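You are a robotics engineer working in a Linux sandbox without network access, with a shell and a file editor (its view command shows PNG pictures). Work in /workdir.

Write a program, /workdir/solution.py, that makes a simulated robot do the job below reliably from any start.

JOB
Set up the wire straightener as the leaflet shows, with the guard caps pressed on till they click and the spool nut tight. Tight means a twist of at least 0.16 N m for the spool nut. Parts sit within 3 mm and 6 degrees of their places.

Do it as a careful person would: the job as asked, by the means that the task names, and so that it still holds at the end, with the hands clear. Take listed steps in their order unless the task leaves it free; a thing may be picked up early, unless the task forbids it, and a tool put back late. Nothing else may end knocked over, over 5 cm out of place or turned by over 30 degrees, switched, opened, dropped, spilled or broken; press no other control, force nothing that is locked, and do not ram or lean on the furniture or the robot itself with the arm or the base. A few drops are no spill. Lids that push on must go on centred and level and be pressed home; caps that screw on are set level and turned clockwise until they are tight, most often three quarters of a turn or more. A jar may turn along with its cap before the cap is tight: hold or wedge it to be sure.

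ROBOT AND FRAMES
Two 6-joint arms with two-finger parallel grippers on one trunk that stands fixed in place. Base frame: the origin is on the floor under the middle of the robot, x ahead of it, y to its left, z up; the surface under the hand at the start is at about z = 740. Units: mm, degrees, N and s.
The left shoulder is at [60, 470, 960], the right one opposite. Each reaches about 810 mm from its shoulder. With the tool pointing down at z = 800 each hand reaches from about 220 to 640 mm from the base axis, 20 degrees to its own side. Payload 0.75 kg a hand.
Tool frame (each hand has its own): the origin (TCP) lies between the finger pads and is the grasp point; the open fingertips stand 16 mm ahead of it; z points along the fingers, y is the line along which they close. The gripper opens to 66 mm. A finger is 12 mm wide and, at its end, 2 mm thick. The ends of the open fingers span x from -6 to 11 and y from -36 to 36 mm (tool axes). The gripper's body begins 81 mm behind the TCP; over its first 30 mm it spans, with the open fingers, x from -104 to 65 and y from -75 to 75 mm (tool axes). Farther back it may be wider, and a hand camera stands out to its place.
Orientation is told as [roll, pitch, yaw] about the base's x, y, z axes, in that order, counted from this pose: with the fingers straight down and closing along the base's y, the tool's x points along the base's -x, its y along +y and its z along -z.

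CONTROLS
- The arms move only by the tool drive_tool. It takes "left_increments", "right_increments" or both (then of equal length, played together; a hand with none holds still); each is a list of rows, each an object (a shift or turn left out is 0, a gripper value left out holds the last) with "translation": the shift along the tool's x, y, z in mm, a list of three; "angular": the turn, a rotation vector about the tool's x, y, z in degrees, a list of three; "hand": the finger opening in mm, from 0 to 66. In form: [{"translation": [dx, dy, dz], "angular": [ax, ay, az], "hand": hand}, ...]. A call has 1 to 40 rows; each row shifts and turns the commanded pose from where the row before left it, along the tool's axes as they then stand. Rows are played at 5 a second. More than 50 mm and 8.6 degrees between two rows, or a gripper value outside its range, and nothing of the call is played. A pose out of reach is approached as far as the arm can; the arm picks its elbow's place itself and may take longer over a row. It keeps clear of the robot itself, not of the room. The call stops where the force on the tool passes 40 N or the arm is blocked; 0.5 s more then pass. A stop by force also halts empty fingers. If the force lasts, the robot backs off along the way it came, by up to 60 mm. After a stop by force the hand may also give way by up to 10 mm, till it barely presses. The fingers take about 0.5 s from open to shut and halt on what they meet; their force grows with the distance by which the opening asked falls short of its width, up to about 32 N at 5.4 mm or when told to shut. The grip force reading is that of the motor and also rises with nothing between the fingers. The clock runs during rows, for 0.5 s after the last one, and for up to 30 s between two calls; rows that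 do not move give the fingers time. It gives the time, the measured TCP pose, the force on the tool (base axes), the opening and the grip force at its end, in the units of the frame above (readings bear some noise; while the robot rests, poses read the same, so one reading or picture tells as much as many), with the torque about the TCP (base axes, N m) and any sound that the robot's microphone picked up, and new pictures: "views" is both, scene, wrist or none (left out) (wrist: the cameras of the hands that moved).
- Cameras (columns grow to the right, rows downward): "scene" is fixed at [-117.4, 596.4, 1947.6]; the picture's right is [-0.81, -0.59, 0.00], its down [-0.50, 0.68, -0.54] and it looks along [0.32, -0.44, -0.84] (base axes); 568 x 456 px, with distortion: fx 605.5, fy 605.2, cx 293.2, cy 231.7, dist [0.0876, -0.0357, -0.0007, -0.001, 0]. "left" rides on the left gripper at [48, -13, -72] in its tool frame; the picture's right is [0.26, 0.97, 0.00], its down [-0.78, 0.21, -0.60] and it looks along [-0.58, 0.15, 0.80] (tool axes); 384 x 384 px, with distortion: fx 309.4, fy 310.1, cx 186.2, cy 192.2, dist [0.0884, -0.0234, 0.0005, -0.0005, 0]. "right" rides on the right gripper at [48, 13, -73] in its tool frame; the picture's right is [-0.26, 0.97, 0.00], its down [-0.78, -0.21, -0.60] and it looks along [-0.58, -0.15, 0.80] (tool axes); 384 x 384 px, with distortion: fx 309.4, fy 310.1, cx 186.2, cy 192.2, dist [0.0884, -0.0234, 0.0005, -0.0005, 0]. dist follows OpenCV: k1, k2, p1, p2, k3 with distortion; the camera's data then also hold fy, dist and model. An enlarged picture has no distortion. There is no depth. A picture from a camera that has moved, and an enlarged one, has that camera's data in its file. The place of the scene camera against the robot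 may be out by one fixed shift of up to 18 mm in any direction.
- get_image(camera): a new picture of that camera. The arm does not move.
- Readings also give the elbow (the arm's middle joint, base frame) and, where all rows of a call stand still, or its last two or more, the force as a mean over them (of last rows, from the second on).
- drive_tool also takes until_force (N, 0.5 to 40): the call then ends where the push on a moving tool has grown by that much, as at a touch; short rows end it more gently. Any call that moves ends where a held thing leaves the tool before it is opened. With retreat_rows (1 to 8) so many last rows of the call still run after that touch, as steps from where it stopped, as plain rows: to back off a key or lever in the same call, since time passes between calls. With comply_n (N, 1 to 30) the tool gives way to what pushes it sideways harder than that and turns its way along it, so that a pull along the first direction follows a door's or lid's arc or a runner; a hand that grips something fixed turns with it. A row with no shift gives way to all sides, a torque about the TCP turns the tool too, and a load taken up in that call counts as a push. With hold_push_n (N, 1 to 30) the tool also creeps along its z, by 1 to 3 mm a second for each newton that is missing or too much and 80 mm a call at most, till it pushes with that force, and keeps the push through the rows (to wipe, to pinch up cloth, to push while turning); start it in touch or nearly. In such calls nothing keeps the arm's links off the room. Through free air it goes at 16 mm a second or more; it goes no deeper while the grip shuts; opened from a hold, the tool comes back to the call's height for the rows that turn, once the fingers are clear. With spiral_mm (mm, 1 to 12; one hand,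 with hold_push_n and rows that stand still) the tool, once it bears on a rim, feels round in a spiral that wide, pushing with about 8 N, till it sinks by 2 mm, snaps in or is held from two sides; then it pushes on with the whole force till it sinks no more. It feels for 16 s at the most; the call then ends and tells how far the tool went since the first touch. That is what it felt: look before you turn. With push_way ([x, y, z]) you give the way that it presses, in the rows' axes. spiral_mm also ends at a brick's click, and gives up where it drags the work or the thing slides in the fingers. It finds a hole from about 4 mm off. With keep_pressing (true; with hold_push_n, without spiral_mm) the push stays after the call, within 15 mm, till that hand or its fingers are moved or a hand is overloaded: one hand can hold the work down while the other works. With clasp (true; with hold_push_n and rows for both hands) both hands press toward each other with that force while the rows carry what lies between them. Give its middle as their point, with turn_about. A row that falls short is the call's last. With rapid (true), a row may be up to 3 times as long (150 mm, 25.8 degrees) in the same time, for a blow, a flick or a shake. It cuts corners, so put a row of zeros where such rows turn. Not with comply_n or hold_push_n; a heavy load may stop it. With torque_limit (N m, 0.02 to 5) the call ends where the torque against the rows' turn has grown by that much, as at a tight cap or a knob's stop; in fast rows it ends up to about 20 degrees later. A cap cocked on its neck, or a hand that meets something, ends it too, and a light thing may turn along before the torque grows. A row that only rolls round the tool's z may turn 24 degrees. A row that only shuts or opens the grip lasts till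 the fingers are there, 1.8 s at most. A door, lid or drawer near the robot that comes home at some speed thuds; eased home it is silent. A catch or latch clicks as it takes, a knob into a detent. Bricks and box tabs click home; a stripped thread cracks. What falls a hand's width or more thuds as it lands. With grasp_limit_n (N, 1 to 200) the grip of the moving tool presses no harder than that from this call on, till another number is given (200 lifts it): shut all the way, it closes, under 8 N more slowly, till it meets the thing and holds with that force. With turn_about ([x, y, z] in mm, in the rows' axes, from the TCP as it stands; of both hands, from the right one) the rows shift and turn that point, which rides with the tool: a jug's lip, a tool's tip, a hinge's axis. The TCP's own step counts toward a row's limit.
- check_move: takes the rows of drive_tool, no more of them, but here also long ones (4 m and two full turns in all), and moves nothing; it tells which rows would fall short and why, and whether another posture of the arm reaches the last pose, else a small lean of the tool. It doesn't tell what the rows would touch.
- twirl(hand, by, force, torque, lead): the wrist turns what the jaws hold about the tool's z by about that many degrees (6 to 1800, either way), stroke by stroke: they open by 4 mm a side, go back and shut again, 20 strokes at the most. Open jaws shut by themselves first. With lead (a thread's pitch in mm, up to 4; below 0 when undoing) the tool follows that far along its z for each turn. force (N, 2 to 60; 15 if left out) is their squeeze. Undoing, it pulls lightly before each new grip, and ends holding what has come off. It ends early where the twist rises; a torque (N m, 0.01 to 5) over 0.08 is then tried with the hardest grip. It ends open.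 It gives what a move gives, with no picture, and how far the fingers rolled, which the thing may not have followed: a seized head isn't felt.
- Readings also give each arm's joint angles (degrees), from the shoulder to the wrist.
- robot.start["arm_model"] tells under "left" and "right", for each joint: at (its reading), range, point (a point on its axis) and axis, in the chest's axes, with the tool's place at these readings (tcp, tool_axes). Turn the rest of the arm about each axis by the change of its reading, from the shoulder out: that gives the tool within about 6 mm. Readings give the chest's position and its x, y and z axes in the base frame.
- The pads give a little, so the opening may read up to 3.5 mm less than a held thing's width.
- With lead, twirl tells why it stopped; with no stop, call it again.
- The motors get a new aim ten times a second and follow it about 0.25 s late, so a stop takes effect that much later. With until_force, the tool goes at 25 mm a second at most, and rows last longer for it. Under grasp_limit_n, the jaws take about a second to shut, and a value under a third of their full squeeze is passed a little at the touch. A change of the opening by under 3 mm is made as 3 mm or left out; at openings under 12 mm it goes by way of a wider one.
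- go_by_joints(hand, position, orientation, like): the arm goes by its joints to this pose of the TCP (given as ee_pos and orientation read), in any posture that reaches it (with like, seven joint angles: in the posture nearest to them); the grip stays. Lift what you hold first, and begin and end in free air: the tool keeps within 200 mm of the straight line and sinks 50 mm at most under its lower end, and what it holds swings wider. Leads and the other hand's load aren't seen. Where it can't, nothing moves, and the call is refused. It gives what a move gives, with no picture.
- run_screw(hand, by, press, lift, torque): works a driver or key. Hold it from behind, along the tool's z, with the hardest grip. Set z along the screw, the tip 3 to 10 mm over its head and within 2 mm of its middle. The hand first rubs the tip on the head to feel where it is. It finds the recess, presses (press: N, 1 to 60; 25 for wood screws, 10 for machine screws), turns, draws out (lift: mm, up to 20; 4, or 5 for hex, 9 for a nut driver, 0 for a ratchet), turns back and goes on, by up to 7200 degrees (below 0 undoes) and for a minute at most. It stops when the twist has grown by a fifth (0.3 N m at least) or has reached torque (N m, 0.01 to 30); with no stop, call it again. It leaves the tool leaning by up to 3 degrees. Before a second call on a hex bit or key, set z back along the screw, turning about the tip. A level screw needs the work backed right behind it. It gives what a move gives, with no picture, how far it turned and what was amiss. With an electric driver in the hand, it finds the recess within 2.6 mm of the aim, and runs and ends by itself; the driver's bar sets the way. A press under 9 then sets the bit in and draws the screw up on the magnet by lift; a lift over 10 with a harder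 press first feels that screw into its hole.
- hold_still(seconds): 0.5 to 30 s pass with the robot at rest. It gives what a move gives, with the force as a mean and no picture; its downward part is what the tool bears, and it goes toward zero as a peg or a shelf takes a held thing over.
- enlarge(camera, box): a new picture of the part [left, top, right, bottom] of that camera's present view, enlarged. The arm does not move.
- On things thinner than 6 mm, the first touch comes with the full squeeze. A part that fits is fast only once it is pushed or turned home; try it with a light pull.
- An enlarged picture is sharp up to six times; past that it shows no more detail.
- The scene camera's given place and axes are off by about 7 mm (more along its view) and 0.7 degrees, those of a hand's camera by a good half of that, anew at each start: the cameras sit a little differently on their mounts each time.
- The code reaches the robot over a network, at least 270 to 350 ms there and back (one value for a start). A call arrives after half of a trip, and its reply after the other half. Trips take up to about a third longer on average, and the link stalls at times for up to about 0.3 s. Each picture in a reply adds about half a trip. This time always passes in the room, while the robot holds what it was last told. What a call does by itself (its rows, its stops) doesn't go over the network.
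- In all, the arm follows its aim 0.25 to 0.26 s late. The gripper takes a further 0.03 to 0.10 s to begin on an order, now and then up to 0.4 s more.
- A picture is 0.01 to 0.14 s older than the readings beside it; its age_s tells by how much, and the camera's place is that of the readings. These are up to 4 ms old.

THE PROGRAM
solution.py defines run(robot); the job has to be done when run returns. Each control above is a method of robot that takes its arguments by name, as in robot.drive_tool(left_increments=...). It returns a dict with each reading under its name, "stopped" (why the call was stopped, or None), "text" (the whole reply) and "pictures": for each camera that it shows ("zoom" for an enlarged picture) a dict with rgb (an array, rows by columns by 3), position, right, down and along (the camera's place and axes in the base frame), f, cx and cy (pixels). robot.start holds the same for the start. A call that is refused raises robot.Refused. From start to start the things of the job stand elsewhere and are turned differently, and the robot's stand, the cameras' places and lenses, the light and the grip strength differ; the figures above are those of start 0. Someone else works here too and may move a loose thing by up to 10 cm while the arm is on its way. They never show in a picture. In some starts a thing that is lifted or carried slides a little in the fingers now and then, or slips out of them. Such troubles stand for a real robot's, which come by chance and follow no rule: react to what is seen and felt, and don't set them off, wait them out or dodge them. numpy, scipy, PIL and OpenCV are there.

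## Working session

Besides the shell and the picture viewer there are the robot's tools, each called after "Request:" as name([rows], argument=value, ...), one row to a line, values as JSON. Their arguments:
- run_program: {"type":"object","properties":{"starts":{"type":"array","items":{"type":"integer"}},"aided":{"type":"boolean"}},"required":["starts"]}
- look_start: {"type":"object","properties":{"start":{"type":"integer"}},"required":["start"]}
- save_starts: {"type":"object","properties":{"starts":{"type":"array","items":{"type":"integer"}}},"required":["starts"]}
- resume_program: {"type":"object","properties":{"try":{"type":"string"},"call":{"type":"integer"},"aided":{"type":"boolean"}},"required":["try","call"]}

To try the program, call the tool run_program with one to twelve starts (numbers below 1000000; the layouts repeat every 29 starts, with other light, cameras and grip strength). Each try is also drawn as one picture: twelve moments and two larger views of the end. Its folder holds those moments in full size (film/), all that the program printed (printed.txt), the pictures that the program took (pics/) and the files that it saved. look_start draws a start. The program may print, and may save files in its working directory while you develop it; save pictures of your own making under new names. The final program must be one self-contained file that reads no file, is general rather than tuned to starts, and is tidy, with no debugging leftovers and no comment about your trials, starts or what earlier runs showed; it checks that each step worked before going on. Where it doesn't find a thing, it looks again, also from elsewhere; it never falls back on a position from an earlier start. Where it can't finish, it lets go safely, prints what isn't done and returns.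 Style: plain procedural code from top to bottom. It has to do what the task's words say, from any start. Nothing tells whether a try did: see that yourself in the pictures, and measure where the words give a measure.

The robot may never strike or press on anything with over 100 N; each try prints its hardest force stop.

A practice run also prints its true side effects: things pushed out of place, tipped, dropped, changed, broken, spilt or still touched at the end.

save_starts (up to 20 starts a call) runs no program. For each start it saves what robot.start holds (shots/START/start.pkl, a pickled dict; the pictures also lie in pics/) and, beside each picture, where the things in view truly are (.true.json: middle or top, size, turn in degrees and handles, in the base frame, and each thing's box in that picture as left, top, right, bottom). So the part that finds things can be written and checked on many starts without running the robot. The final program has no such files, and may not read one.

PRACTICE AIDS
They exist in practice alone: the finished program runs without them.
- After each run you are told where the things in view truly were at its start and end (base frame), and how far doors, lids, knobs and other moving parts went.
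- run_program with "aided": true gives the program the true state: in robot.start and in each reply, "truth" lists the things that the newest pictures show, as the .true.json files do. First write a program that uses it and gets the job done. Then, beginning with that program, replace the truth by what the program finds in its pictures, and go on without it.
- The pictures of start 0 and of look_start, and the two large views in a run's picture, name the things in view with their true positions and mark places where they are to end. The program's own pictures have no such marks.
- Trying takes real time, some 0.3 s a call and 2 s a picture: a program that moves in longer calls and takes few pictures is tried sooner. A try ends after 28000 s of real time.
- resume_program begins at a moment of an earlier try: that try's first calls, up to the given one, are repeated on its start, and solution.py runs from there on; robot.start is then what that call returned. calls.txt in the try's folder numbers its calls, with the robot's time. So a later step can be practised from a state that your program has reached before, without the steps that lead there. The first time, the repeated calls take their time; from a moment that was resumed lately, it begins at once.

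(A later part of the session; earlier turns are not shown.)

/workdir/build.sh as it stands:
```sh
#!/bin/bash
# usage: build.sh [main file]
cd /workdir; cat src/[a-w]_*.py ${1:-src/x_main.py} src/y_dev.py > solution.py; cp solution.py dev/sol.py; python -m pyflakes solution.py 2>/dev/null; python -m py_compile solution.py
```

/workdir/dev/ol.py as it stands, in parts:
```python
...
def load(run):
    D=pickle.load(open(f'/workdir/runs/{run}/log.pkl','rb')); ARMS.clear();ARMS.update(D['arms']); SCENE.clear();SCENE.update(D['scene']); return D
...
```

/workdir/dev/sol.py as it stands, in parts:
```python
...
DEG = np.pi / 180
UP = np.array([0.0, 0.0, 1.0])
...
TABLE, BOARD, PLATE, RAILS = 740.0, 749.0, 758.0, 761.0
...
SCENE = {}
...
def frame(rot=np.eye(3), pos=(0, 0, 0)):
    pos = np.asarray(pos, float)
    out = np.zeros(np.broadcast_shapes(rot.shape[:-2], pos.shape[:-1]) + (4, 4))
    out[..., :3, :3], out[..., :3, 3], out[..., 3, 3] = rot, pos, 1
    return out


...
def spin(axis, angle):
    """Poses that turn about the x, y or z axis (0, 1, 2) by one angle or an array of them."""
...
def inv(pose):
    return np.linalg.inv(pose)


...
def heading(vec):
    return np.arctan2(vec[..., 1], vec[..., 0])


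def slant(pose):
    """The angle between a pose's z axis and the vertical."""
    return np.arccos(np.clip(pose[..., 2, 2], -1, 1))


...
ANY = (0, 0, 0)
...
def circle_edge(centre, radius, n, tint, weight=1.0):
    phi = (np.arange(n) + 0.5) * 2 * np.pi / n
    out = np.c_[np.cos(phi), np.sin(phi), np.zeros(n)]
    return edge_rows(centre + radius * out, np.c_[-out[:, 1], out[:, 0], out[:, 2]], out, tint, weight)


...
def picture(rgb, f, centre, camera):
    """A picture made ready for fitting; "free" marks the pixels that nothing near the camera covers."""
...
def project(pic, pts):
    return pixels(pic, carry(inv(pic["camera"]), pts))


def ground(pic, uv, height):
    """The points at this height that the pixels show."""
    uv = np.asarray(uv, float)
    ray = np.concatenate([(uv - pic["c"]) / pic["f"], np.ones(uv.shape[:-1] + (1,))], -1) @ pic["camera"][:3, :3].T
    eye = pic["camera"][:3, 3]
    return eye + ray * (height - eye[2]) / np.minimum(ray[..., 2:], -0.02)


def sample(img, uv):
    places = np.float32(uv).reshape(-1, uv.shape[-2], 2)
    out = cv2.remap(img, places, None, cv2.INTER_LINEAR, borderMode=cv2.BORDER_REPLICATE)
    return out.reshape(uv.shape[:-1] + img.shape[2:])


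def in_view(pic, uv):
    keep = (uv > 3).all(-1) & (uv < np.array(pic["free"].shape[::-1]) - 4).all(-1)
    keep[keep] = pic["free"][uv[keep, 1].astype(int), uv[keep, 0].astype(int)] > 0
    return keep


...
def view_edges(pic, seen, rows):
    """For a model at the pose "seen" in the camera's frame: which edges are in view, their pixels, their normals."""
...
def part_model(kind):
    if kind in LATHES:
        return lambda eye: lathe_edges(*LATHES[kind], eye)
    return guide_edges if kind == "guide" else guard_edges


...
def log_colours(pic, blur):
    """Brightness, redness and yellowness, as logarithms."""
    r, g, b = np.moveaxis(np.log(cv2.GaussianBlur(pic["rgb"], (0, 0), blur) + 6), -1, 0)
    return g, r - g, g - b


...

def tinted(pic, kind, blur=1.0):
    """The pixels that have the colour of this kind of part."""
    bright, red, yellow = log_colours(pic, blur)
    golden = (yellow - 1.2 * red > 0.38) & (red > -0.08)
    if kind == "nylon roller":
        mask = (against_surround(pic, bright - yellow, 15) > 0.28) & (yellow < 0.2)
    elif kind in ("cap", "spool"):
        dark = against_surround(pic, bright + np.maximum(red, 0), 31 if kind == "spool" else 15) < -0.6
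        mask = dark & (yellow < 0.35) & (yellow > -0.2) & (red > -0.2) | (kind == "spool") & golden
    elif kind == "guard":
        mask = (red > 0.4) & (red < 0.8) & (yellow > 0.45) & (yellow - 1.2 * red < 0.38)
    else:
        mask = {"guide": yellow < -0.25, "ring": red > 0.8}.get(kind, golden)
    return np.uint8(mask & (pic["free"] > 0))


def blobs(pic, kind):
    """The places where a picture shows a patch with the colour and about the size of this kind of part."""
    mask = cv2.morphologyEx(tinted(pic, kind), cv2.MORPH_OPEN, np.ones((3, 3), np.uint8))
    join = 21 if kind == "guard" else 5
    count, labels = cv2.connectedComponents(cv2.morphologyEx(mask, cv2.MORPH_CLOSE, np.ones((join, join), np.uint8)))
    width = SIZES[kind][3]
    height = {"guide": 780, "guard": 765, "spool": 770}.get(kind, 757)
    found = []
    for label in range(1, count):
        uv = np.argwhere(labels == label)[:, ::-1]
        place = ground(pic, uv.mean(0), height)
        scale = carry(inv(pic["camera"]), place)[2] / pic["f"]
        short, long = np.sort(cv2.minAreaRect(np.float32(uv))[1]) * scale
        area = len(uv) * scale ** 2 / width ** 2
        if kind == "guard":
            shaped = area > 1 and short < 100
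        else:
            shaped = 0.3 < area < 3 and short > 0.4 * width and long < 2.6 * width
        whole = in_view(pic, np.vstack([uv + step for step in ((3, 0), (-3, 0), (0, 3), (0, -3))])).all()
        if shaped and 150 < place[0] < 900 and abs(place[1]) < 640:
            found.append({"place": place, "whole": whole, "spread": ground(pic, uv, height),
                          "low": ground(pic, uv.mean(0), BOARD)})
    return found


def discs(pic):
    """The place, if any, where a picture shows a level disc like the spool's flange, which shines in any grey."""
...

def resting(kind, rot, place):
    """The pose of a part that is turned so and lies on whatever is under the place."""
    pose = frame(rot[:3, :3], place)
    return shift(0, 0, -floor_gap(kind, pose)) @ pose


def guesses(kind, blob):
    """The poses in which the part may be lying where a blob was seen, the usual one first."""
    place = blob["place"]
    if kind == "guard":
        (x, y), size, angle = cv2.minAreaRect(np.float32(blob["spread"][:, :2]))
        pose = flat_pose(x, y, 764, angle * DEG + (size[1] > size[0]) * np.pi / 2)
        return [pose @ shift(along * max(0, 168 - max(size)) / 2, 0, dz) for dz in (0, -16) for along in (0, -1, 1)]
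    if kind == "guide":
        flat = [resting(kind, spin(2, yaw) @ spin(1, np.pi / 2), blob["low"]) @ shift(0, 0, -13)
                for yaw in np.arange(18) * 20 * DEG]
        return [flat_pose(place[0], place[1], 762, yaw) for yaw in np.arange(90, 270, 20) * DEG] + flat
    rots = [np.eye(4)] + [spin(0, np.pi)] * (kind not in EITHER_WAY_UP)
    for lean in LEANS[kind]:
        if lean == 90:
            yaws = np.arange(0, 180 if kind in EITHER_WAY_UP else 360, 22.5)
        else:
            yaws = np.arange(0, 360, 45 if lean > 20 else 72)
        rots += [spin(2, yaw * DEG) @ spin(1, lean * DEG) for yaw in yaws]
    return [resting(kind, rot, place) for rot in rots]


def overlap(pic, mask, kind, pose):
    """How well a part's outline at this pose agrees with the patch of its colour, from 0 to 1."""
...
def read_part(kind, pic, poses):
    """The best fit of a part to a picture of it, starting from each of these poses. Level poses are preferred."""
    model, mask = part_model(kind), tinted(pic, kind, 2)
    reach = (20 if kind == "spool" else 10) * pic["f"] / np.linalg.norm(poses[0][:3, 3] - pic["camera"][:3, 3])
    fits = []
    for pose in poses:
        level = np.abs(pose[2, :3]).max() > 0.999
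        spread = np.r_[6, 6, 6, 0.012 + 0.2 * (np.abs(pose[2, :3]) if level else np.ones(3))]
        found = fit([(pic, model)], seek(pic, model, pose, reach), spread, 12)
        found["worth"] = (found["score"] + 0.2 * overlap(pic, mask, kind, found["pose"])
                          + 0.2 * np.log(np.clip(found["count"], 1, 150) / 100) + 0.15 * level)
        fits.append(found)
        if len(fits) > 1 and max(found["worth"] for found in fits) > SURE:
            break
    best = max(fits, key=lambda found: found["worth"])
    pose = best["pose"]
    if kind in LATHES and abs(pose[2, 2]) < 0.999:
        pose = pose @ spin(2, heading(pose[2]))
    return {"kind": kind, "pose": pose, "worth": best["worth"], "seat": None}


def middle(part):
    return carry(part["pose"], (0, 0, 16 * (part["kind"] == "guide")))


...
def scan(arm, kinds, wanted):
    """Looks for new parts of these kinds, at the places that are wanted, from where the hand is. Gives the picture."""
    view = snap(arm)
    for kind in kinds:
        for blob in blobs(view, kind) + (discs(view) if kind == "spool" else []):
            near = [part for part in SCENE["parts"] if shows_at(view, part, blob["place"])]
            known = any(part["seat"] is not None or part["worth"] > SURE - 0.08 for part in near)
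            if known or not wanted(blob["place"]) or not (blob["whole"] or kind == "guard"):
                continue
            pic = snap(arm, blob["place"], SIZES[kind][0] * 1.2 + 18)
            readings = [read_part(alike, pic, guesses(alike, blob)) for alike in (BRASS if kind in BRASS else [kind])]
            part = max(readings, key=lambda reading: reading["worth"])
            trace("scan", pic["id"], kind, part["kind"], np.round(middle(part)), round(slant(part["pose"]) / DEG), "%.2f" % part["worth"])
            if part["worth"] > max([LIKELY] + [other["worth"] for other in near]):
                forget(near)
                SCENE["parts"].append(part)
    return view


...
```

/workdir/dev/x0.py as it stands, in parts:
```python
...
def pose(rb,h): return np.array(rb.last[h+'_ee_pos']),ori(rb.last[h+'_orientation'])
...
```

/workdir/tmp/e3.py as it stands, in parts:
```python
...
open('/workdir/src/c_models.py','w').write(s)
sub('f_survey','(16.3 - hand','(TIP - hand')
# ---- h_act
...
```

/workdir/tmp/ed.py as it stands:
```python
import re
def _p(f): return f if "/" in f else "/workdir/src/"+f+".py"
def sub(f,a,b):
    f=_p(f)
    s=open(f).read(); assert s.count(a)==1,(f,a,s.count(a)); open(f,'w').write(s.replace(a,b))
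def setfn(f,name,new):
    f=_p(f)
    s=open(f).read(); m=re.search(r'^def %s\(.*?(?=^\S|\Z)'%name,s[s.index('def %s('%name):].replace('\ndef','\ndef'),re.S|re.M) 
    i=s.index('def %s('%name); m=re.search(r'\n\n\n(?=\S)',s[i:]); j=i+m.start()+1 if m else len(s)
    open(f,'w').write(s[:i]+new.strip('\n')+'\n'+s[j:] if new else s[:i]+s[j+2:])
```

View /workdir/tmp/a.png

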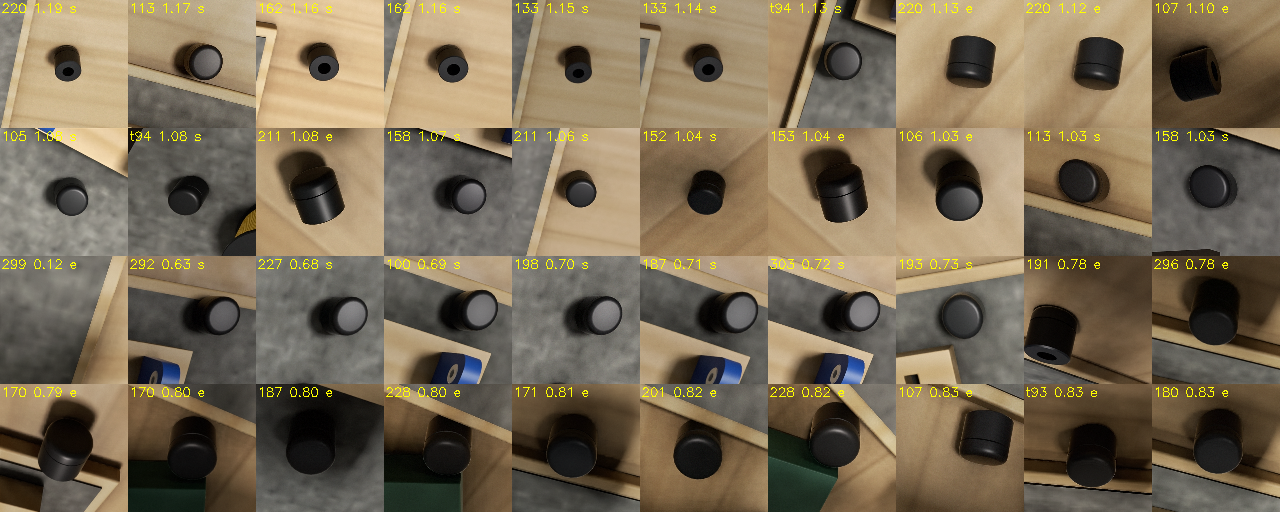

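```bash
cd /workdir; cat > tmp/t55.py <<'EOF'
import sys,pickle,numpy as np,cv2
from sol import *
def dark_spots(pic):
    bright, red, yellow = log_colours(pic, 1)
    tone = bright + np.maximum(red, 0) + np.maximum(-yellow,0)
    tone = np.where(pic["free"] > 0, tone, np.median(tone[pic["free"] > 0]))
    soft = cv2.GaussianBlur(tone, (0, 0), SIG)
    xx, xy, yy = (cv2.Sobel(soft, -1, dx, 2 - dx, scale=SIG ** 2 / 4) for dx in (2, 1, 0))
    depth = (xx + yy) / 2 - np.hypot((xx - yy) / 2, xy)
    uv = np.argwhere((depth == cv2.dilate(depth, np.ones((21, 21)))) & (depth > 0.03))[:, ::-1]
    out=[]
    for p in uv:
        place=ground(pic,p,757)
        if in_view(pic,project(pic,place+circle_edge((0,0,0),11,12,ANY)[:,:3])).all() and np.linalg.norm(place-pic['camera'][:3,3])<420 and place[0]>150: out.append((depth[p[1],p[0]],place))
    return out
R=pickle.load(open('/workdir/tmp/wide.pkl','rb'))
C=pickle.load(open('/workdir/tmp/caps.pkl','rb'))
np.set_printoptions(precision=2,suppress=True,linewidth=200)
for SIG in (6,8):
  T=[];F=[];npic=0;per=[]
  for o in R:
    known=[p['place'] for p in o['parts'] if p['kind'] in('cap',)]+[c['pose'][:3,3] for c in C if c['run']==o['run'] and c['w']>0.88]
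    others=[p['place'] for p in o['parts'] if p['kind'] in('spool','guide','ring')]
    pics=[]
    for i,p in o['pics']:
        pic=picture(p['rgb'],p['f'],p['c'],p['camera']); pic['free']=np.unpackbits(p['free']).reshape(384,384); s=dark_spots(pic); pics.append((i,pic,s)); npic+=1
        F+=[d for d,pl in s if min([np.linalg.norm((pl-k)[:2]) for k in known]+[99])>20 and min([np.linalg.norm((pl-k)[:2]) for k in others]+[99])>40]
    for part in o['parts']:
        if part['kind']!='cap' or part['moved']: continue
        v=[]
        for i,pic,s in pics:
            if i>part['id'] or np.linalg.norm(part['place']-pic['camera'][:3,3])>420 or not in_view(pic,project(pic,part['place']+circle_edge((0,0,0),14.4,12,ANY)[:,:3])).all(): continue
            v.append(max([d for d,pl in s if np.linalg.norm((pl-part['place'])[:2])<14]+[0]))
        T+=v; per.append((np.median(v) if v else 9,o['run'][-3:],np.array(v)))
  print(SIG,'true',np.percentile(T,[1,3,5,10,25,50]),'false/pic',[(t,round((np.array(F)>t).sum()/npic,2)) for t in (0.05,0.07,0.09,0.12,0.15,0.2)])
  for x in sorted(per,key=lambda x:x[0])[:5]+[x for x in per if x[1] in('290','303','305')]: print('  ',x[1],x[2])
EOF
./py tmp/t55.py
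```

```text
6 true [0.   0.   0.22 0.29 0.34 0.41] false/pic [(0.05, np.float64(8.33)), (0.07, np.float64(6.58)), (0.09, np.float64(5.45)), (0.12, np.float64(4.11)), (0.15, np.float64(3.14)), (0.2, np.float64(1.69))]
   105 [0.   0.   0.34]
   167 [0.19]
   225 [0.21]
   193 [0.2  0.21]
   296 [0.   0.48]
   290 [0.49 0.44 0.53]
   290 [0.   0.26 0.49 0.31 0.31 0.22 0.   0.31]
   303 [0.26 0.46 0.51]
   303 [0.65 0.52 0.29 0.25 0.35]
   305 [0.46 0.43]
   305 [0.   0.29 0.35 0.34 0.34 0.38 0.36 0.43]
8 true [0.   0.   0.26 0.3  0.35 0.41] false/pic [(0.05, np.float64(7.15)), (0.07, np.float64(5.6)), (0.09, np.float64(4.66)), (0.12, np.float64(3.33)), (0.15, np.float64(2.29)), (0.2, np.float64(1.17))]
   105 [0.   0.   0.41]
   220 [0.   0.45]
   296 [0.   0.45]
   225 [0.24]
   167 [0.24]
   290 [0.5  0.44 0.46]
   290 [0.   0.31 0.   0.34 0.38 0.26 0.51 0.34]
   303 [0.3  0.39 0.46]
   303 [0.62 0.46 0.32 0.28 0.36]
   305 [0.48 0.41]
   305 [0.   0.29 0.3  0.41 0.34 0.39 0.39 0.41]
```

```bash
cd /workdir; cat > tmp/e1.py <<'EOF'
import sys; sys.path.insert(0,'/workdir/tmp')
from ed import *
sub('f_survey','''def tinted(pic, kind, blur=1.0):
    """The pixels that have the colour of this kind of part."""
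    bright, red, yellow = log_colours(pic, blur)
''','''def tinted(pic, kind, close):
    """The pixels that have the colour of this kind of part, in a wide picture or in a close one."""
    bright, red, yellow = log_colours(pic, 2 if close else 1)
''')
sub('f_survey','''31 if kind == "spool" else 15) < -0.6''','''31 if close or kind == "spool" else 15) < -0.6''')
sub('f_survey','tinted(pic, kind), cv2','tinted(pic, kind, False), cv2')
sub('f_survey','tinted(pic, kind, 2)','tinted(pic, kind, True)')
sub('f_survey','''def resting(''','''def dark_spots(pic):
    """The places that are darker than what lies round them on every side, as a cap is even where it stands in shade."""
    bright, red, yellow = log_colours(pic, 1)
    tone = bright + np.maximum(red, 0) + np.maximum(-yellow, 0)
    tone = cv2.GaussianBlur(np.where(pic["free"] > 0, tone, np.median(tone[pic["free"] > 0])), (0, 0), 8)
    xx, xy, yy = (cv2.Sobel(tone, -1, dx, 2 - dx, scale=16) for dx in (2, 1, 0))
    depth = (xx + yy) / 2 - np.hypot((xx - yy) / 2, xy)
    peaks = (depth == cv2.dilate(depth, np.ones((21, 21)))) & (depth > 0.23)
    rim = circle_edge((0, 0, 0), 11, 12, ANY)[:, :3]
    return [{"place": place, "whole": in_view(pic, project(pic, place + rim)).all()}
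            for place in ground(pic, np.argwhere(peaks)[:, ::-1], BOARD + 8)
            if np.linalg.norm(place - pic["camera"][:3, 3]) < 420 and place[0] > 150]


def candidates(pic, kind):
    """The places where a picture may show a part of this kind, by its colour or by its shape."""
    return blobs(pic, kind) + (discs(pic) if kind == "spool" else dark_spots(pic) if kind == "cap" else [])


def resting(''')
sub('f_survey','''in blobs(view, kind) + (discs(view) if kind == "spool" else []):''','''in candidates(view, kind):''')
sub('f_survey','''    reach = (20 if kind == "spool" else 10) * pic["f"] / np.linalg.norm(poses[0][:3, 3] - pic["camera"][:3, 3])
''','''    scale = pic["f"] / np.linalg.norm(poses[0][:3, 3] - pic["camera"][:3, 3])
    reach = {"spool": 20, "cap": CAPREACH}.get(kind, 10) * scale
''')
EOF
./py tmp/e1.py; ./build.sh; cat > tmp/t56.py <<'EOF'
import sys,pickle,numpy as np,cv2
import sol
from sol import *
C=[c for c in pickle.load(open('/workdir/tmp/caps.pkl','rb')) if c['what']=='scan']
C=[c for k,c in enumerate(C) if 0.55<c['w']<0.97 or k%6==0][int(sys.argv[1])::2]
last=None
for c in C:
    if c['run']!=last: D=pickle.load(open('/workdir/runs/%s/log.pkl'%c['run'],'rb')); SCENE.update(D['scene']); last=c['run']
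    p=D['pics'][c['i']]; pic=picture(p['rgb'],p['f'],p['c'],p['camera']); pic['free']=np.unpackbits(p['free']).reshape(384,384)
    place=ground(pic,[192.,192.],757); o=[]
    for sol.CAPREACH in (10,15):
        r=read_part('cap',pic,guesses('cap',{'place':place})); o.append('%.2f/%d'%(r['worth'],slant(r['pose'])/DEG))
    print('%.2f'%c['w'],c['run'][-3:],c['i'],'T' if c['near']<16 else '-',*o,flush=True)
EOF
export OMP_NUM_THREADS=1; (./py tmp/t56.py 0 > tmp/o0.txt & ./py tmp/t56.py 1 > tmp/o1.txt; wait); sort tmp/o0.txt tmp/o1.txt | paste - - - 
```

```text
0.15 156 24 - 0.13/90 0.15/91	0.34 181 33 - 0.47/89 0.49/89	0.37 291 33 - 0.43/90 0.83/88
0.42 180 33 - 0.49/90 0.49/90	0.45 290 112 - 0.45/89 0.46/88	0.55 149 24 - 0.62/89 0.58/90
0.56 186 33 - 0.69/90 0.69/90	0.56 290 108 - 0.56/0 0.56/154	0.56 296 39 - 0.70/89 0.70/89
0.56 302 29 - 0.64/90 0.64/90	0.57 187 33 - 0.59/88 0.57/88	0.58 198 29 - 0.70/90 0.69/90
0.58 303 33 - 0.60/88 0.60/88	0.58 t90 33 - 0.75/134 0.75/134	0.59 100 34 - 0.58/88 0.56/88
0.59 181 32 - 0.61/89 0.61/89	0.59 302 35 - 0.63/90 0.64/90	0.60 152 32 - 0.65/90 0.65/90
0.60 180 24 - 0.62/89 0.55/89	0.60 206 32 - 0.75/45 0.76/90	0.61 120 36 - 0.64/89 0.66/89
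0.61 303 127 - 0.56/149 0.56/149	0.61 t94 32 - 0.56/88 0.62/89	0.62 105 27 - 1.10/0 1.11/0
0.62 158 33 - 0.61/88 0.61/88	0.62 290 100 - 0.71/90 0.71/90	0.62 290 130 - 0.72/90 0.77/90
0.63 291 34 - 0.68/90 0.75/90	0.63 292 31 T 0.67/88 1.08/0	0.64 105 111 - 0.64/90 0.65/90
0.64 107 33 - 0.67/90 0.68/89	0.64 133 35 - 0.65/90 0.94/93	0.64 148 33 - 0.80/90 0.74/90
0.64 188 33 - 0.65/89 0.59/89	0.64 198 23 - 0.61/91 0.64/91	0.64 208 32 - 0.64/88 0.59/88
0.64 290 98 - 0.74/90 0.74/90	0.65 198 32 - 0.72/90 0.72/90	0.66 198 97 - 0.30/89 0.65/93
0.66 290 117 - 0.72/90 0.72/90	0.66 t90 31 - 0.71/88 0.73/90	0.67 100 29 - 0.72/88 0.88/89
0.67 165 33 - 0.69/88 0.72/90	0.68 149 36 - 0.72/89 0.72/89	0.68 227 28 T 0.73/90 1.05/1
0.68 303 29 - 0.72/88 0.89/89	0.69 100 30 T 0.68/89 1.06/0	0.69 t90 37 - 0.73/89 0.70/89
0.70 158 30 - 0.69/90 1.07/0	0.70 170 33 - 0.61/89 0.62/88	0.70 181 28 - 0.69/90 0.85/90
0.70 198 28 T 0.66/89 1.08/0	0.71 187 29 T 0.73/90 1.10/1	0.71 290 126 - 0.82/90 0.81/90
0.72 148 37 - 0.75/89 0.76/89	0.72 220 23 - 0.74/89 0.74/89	0.72 303 30 T 0.74/89 1.04/0
0.73 105 32 - 0.51/89 0.51/89	0.73 148 23 - 0.78/90 0.71/90	0.73 152 29 - 0.75/90 0.86/90
0.73 193 95 T 1.03/1 0.77/19	0.73 t94 29 - 0.73/90 0.84/91	0.74 120 34 - 0.96/90 0.96/90
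0.75 188 29 - 0.78/89 0.86/89	0.76 165 31 - 0.76/89 0.89/92	0.78 162 33 - 0.78/89 0.78/89
0.78 162 37 - 0.78/89 0.72/92	0.78 193 30 - 0.79/91 0.95/88	0.79 t93 30 - 0.80/89 0.77/89
0.80 299 33 - 0.72/89 0.90/93	0.80 304 29 - 0.80/89 0.80/89	0.82 304 33 - 0.60/88 0.62/86
0.83 201 35 T 0.89/90 0.89/90	0.84 180 34 - 0.85/90 0.82/88	0.85 156 32 - 0.87/92 0.88/87
0.87 114 29 - 0.76/89 0.89/90	0.88 114 33 T 0.95/0 0.95/0	0.88 t90 23 - 0.89/92 0.86/87
0.89 149 37 - 0.86/89 0.86/89	0.90 170 34 T 0.96/1 0.96/1	0.90 197 32 - 0.77/89 0.77/89
0.90 201 97 T 0.97/1 0.97/1	0.90 220 32 - 0.77/89 0.76/89	0.91 114 30 T 1.01/0 1.01/0
0.92 197 24 T 1.04/0 1.04/0	0.93 296 34 - 0.87/85 0.93/94	0.95 186 31 T 0.99/0 0.99/0
0.95 201 30 - 0.78/89 0.87/90	0.95 201 31 T 1.05/0 1.04/0	0.95 228 31 T 1.03/90 1.02/90
0.95 228 32 T 1.02/1 1.02/1	0.96 170 28 T 1.17/90 1.03/90	0.99 296 26 T 1.08/0 1.08/0
1.02 100 25 T 1.11/0 1.11/0	1.02 290 30 T 1.10/0 1.10/0	1.03 113 23 - 1.14/0 1.14/0
1.05 179 28 T 1.12/0 1.12/0	1.05 198 98 T 1.14/0 1.14/0	1.06 148 24 T 0.55/19 1.12/1
1.06 151 28 T 1.17/0 1.17/0	1.06 214 21 T 1.15/0 1.14/0	1.06 306 31 T 1.15/1 1.15/1
1.09 106 22 T 1.15/0 1.14/0	1.09 152 30 T 1.10/0 1.10/0	1.09 305 27 T 1.15/0 1.15/0
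1.09 t93 31 T 1.15/0 1.15/0	1.10 120 25 T 1.16/0 1.16/0	1.13 198 24 T 1.21/0 1.21/0
1.13 207 24 T 1.17/0 1.17/0	1.13 299 34 T 1.18/0 1.18/0	1.14 133 22 - 1.19/178 1.19/178
1.14 210 28 T 1.15/0 1.15/0	1.15 221 31 T 1.16/0 1.16/0	1.15 304 23 T 1.22/0 1.22/0
1.18 167 26 T 1.18/0 1.18/1	1.20 191 24 T 1.09/179 1.08/179	
```

```bash
cd /workdir; cat > tmp/t57.py <<'EOF'
import sys,pickle,numpy as np,cv2
import sol
from sol import *
sol.CAPREACH=15
want="291 33,133 35,100 29,303 29,181 28,152 29,120 34,188 29,165 31,193 30,299 33,156 32,114 29,296 34,201 30,290 126,228 31,170 28,201 35,193 95".split(',')
C={'%s %d'%(c['run'][-3:],c['i']):c for c in pickle.load(open('/workdir/tmp/caps.pkl','rb'))}
ims=[]
for w in want:
    c=C[w]; D=pickle.load(open('/workdir/runs/%s/log.pkl'%c['run'],'rb')); SCENE.update(D['scene']); p=D['pics'][c['i']]
    pic=picture(p['rgb'],p['f'],p['c'],p['camera']); pic['free']=np.unpackbits(p['free']).reshape(384,384)
    r=read_part('cap',pic,guesses('cap',{'place':ground(pic,[192.,192.],757)}))
    im=p['rgb'].copy(); seen=inv(pic['camera'])@r['pose']; k,uv,_=view_edges(pic,seen,part_model('cap')(inv(seen)[:3,3]))
    for u in uv[k]: cv2.circle(im,tuple(np.int32(u)),2,(0,255,0),-1)
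    im=cv2.resize(im,(170,170)); cv2.putText(im,'%s %.2f o%.2f'%(w,r['worth'],overlap(pic,tinted(pic,'cap',True),'cap',r['pose'])),(1,12),0,0.42,(255,255,0),1); ims.append(im)
ims.append(im*0)
cv2.imwrite('/workdir/tmp/a.png',np.vstack([np.hstack(ims[k:k+7]) for k in range(0,21,7)])[...,::-1])
EOF
./py tmp/t57.py
```

```text
(no output)
```

View /workdir/tmp/a.png

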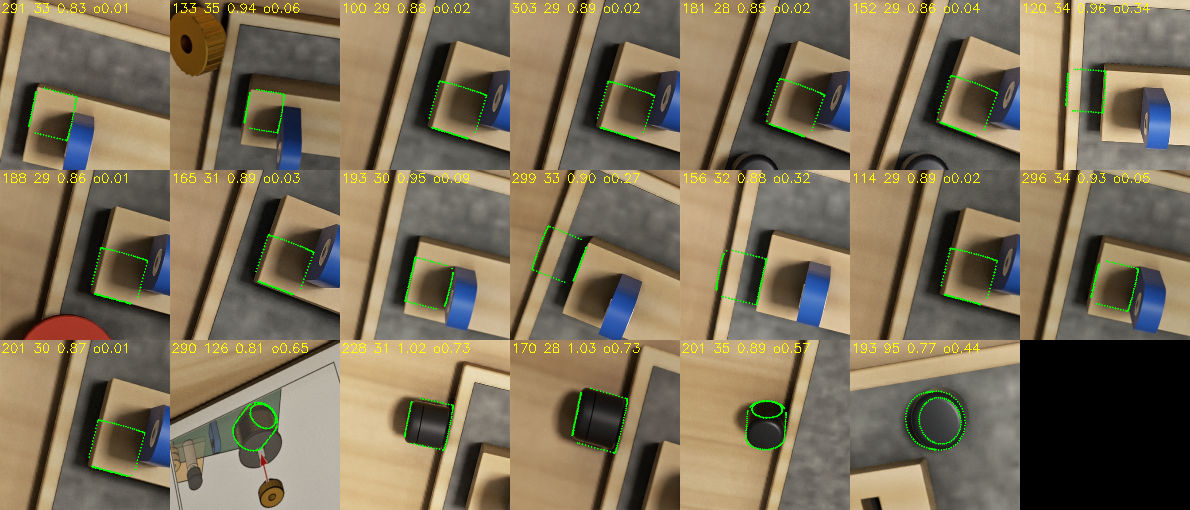

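```bash
cd /workdir; cat > tmp/e1.py <<'EOF'
import sys; sys.path.insert(0,'/workdir/tmp')
from ed import *
sub('f_survey','''        found["worth"] = (found["score"] + 0.2 * overlap(pic, mask, kind, found["pose"])
                          + 0.2 * np.log(np.clip(found["count"], 1, 150) / 100) + 0.15 * level)
''','''        agreement, edges = overlap(pic, mask, kind, found["pose"]), np.clip(found["count"], 1, 150)
        found["worth"] = found["score"] + 0.2 * agreement + 0.2 * np.log(edges / 100) + 0.15 * level
        # A cap on its side is a plain rectangle, as many shadows are: there the colour has to agree too.
        if kind == "cap" and abs(pose[2, 2]) < 0.4:
            found["worth"] -= 0.6 * max(0, 0.55 - agreement)
''')
EOF
./py tmp/e1.py; ./build.sh; cat > tmp/t58.py <<'EOF'
import sys,pickle,numpy as np,cv2
import sol
from sol import *
C=[c for c in pickle.load(open('/workdir/tmp/caps.pkl','rb')) if c['what']=='examine' and c['w']>0.7][int(sys.argv[1])::2]
last=None; rng=np.random.default_rng(0)
for c in C:
    if c['run']!=last: D=pickle.load(open('/workdir/runs/%s/log.pkl'%c['run'],'rb')); SCENE.update(D['scene']); last=c['run']
    p=D['pics'][c['i']]; pic=picture(p['rgb'],p['f'],p['c'],p['camera']); pic['free']=np.unpackbits(p['free']).reshape(384,384)
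    ref=p['fits'][0][1]; lean=slant(ref)/DEG
    rot=np.eye(4) if lean<8 else spin(0,np.pi) if lean>172 else spin(2,heading(ref[:,2]))@spin(1,np.pi/2) if abs(lean-90)<8 else ref
    start=frame(rot[:3,:3],ref[:3,3]+np.r_[rng.normal(0,3,2),0]); o=[]
    for sol.CAPREACH in (10,15):
        r=read_part('cap',pic,[start]+guesses('cap',{'place':start[:3,3]})); o+=[r['worth'],slant(r['pose'])/DEG,np.linalg.norm(r['pose'][:3,3]-ref[:3,3])]
    print(c['run'][-3:],c['i'],'%.2f %d'%(c['w'],lean),' %.2f %d %.1f  %.2f %d %.1f'%tuple(o),flush=True)
EOF
export OMP_NUM_THREADS=1; (timeout 560 ./py tmp/t58.py 0 > tmp/o0.txt & timeout 560 ./py tmp/t58.py 1 > tmp/o1.txt; wait); cat tmp/o0.txt tmp/o1.txt | awk 'function a(x){return x<0?-x:x} {n++; s0+=$3; s1+=$5; s2+=$8} a($4-$6)>10||a($4-$9)>10||$7>2.5||$10>2.5||$5<0.88||$8<0.88 {print} END{print n, s0/n, s1/n, s2/n}' | paste - -
```

```text
170 95 0.79 90  0.74 90 7.6  0.74 90 7.6	187 96 0.80 2  0.90 2 0.1  0.87 2 0.3
191 97 0.83 177  0.98 1 2.9  0.98 1 2.8	210 97 0.88 1  0.92 0 2.0  0.86 88 2.3
228 89 0.82 0  0.86 179 1.8  0.85 179 1.8	100 97 0.86 0  0.87 0 0.1  0.87 0 0.1
107 103 1.10 2  1.19 87 2.3  1.19 87 2.3	171 88 0.81 0  0.83 1 0.4  0.83 1 0.4
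187 99 0.89 1  0.83 2 0.2  0.83 2 0.2	191 96 0.78 175  1.22 178 5.0  1.22 178 5.0
191 98 1.06 2  1.16 178 2.9  1.16 178 2.8	220 108 0.95 174  1.18 178 4.6  1.18 178 4.6
221 99 0.91 0  0.85 1 1.2  0.86 1 1.0	225 96 0.92 159  1.04 179 19.5  1.04 179 19.4
228 95 1.01 87  0.87 88 0.2  0.87 87 0.1	292 93 0.83 1  0.84 1 0.1  0.84 1 0.1
171 0.949064 1.03 1.0345	
```

```bash
cd /workdir; cat > tmp/e1.py <<'EOF'
import sys; sys.path.insert(0,'/workdir/tmp')
from ed import *
sub('f_survey','''{"spool": 20, "cap": CAPREACH}.get(kind, 10) * scale''','''(20 if kind == "spool" else 10) * scale''')
sub('f_survey','''    return [resting(kind, rot, place) for rot in rots]
''','''    # A sheen on a cap's top puts its dark patch off its middle.
    beside = circle_edge(place, 8, 4, ANY)[:, :3] if kind == "cap" else []
    return [resting(kind, rot, place) for rot in rots] + [resting(kind, np.eye(4), spot) for spot in beside]
''')
sub('f_survey','''            found["worth"] -= 0.6 * max(0, 0.55 - agreement)
''','''            found["worth"] -= 0.6 * max(0, 0.55 - agreement)
        elif kind == "cap" and pose[2, 2] < 0:
            found["worth"] -= 0.04
''')
sub('f_survey','''        # A cap on its side is a plain rectangle, as many shadows are: there the colour has to agree too.
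''','''        # A cap on its side is a plain rectangle, as many shadows are: there the colour has to agree too.
        # In deep shade its two ends look alike: there it is taken to be upright.
''')
EOF
./py tmp/e1.py; ./build.sh; sed -i 's/for sol.CAPREACH in (10,15)/for sol.CAPREACH in (10,)/' tmp/t56.py; export OMP_NUM_THREADS=1; (./py tmp/t56.py 0 > tmp/o0.txt & ./py tmp/t56.py 1 > tmp/o1.txt; wait); sort tmp/o0.txt tmp/o1.txt | awk '{split($5,a,"/")} $4=="T" && (a[1]<1.05||a[2]>5) || $4=="-" && a[1]>0.76' | paste - - - -; cat > tmp/t59.py <<'EOF'
# inverted caps: margin of the inverted reading over the upright one
import sys,pickle,numpy as np,cv2
from sol import *
C=[c for c in pickle.load(open('/workdir/tmp/caps.pkl','rb')) if c['w']>0.77 and (c['pose'][2,2]<-0.9 or c['w']<0.87 and c['pose'][2,2]>0.9)]
last=None
for c in C:
    if c['run']!=last: D=pickle.load(open('/workdir/runs/%s/log.pkl'%c['run'],'rb')); SCENE.update(D['scene']); last=c['run']
    p=D['pics'][c['i']]; pic=picture(p['rgb'],p['f'],p['c'],p['camera']); pic['free']=np.unpackbits(p['free']).reshape(384,384)
    w=[read_part('cap',pic,[frame(r[:3,:3],c['pose'][:3,3])])['worth'] for r in (np.eye(4),spin(0,np.pi))]
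    print('%s %d%s %s %.2f %.2f'%(c['run'][-3:],c['i'],c['what'][0],'up' if c['pose'][2,2]>0 else 'INV',*w))
EOF
./py tmp/t59.py | sort -k3,3 -s | paste - - - - -
```

```text
0.62 105 27 - 1.17/1	0.64 148 33 - 0.80/90	0.70 158 30 - 1.07/0	0.71 290 126 - 0.82/90
0.73 193 95 T 1.03/1	0.74 120 34 - 0.84/90	0.83 201 35 T 0.89/90	0.88 114 33 T 0.96/0
0.90 170 34 T 0.96/1	0.90 201 97 T 0.97/1	0.95 186 31 T 1.02/0	0.95 228 31 T 1.03/90
0.95 228 32 T 1.03/1	0.96 170 28 T 1.17/90	1.03 113 23 - 1.14/0	1.14 133 22 - 1.15/178
1.20 191 24 T 1.05/179			
114 24s INV 0.90 1.16	114 90e INV 1.03 1.06	133 22s INV 0.86 1.15	133 23s INV 0.92 1.16	153 29s INV 1.09 1.12
153 94e INV 1.12 1.14	156 31s INV 1.07 1.27	156 92e INV 0.98 1.14	162 22s INV 0.88 1.17	162 23s INV 0.80 1.16
162 27s INV 0.89 1.18	167 27s INV 0.47 0.99	167 96e INV 0.98 1.16	191 23s INV 0.87 1.17	191 24s INV 0.92 1.19
191 96e INV 0.89 0.84	191 98e INV 0.82 1.13	191 99e INV 0.89 1.12	191 100e INV 0.96 1.17	191 105e INV 1.03 1.14
201 25s INV 0.92 1.18	201 91e INV 1.05 1.12	211 29s INV 1.03 1.27	211 91e INV 0.99 1.13	214 31s INV 0.50 1.16
214 94e INV 0.44 0.90	220 24s INV 0.89 1.18	220 25s INV 0.91 1.17	220 107s INV 1.00 1.15	220 108e INV 0.84 1.14
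220 113e INV 0.88 1.03	225 28s INV 0.45 0.92	225 96e INV 0.85 1.00	225 97e INV 0.99 1.14	100 97e up 0.87 0.75
107 94e up 0.93 0.81	t90 104e up 0.92 0.68	t93 94e up 0.89 0.76	t93 96e up 0.98 0.79	148 102e up 0.94 0.68
151 95e up 0.96 0.76	170 91e up 0.88 0.74	171 88e up 0.86 0.74	180 94e up 0.88 0.79	180 97e up 0.93 0.77
183 96e up 1.01 0.70	187 96e up 0.80 0.67	191 97e up 0.95 0.84	193 91e up 0.91 0.63	201 98e up 0.96 0.83
228 89e up 0.90 0.83	228 90e up 0.87 0.57	292 93e up 0.86 0.69	296 109e up 0.90 0.71	299 104e up 0.98 0.79
```

```bash
cd /workdir; cat > tmp/t60.py <<'EOF'
import sys,pickle,numpy as np,cv2
from sol import *
C=[c for c in pickle.load(open('/workdir/tmp/caps.pkl','rb')) if c['w']>0.77 and abs(c['pose'][2,2])>0.99]
last=None; o=[]
for c in C:
    if c['run']!=last: D=pickle.load(open('/workdir/runs/%s/log.pkl'%c['run'],'rb')); last=c['run']
    p=D['pics'][c['i']]; pic=picture(p['rgb'],p['f'],p['c'],p['camera'])
    b=log_colours(pic,2)[0]
    top=c['pose'][:3,3]+8*UP
    inner,outer=(np.median(sample(b,project(pic,circle_edge(top,r,16,ANY)[None,:,:3][0])[None])) for r in (2,6))
    o.append((outer-inner,c['pose'][2,2]>0,c['run'][-3:],c['i']))
o.sort()
print('up',len([x for x in o if x[1]]),' '.join('%.2f(%s %d)'%(x[0],x[2],x[3]) for x in [x for x in o if x[1]][-8:]))
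print('inv',len([x for x in o if not x[1]]),' '.join('%.2f(%s %d)'%(x[0],x[2],x[3]) for x in [x for x in o if not x[1]][:12]))
EOF
./py tmp/t60.py
```

```text
up 258 0.01(181 93) 0.02(299 102) 0.02(292 90) 0.02(114 95) 0.03(156 97) 0.05(300 102) 0.07(187 99) 1.77(191 97)
inv 33 0.67(153 94) 1.39(211 91) 1.45(191 105) 1.57(225 96) 1.58(114 90) 1.62(225 97) 1.67(201 91) 1.70(153 29) 1.72(191 98) 1.77(220 113) 1.79(167 96) 1.81(220 108)
```

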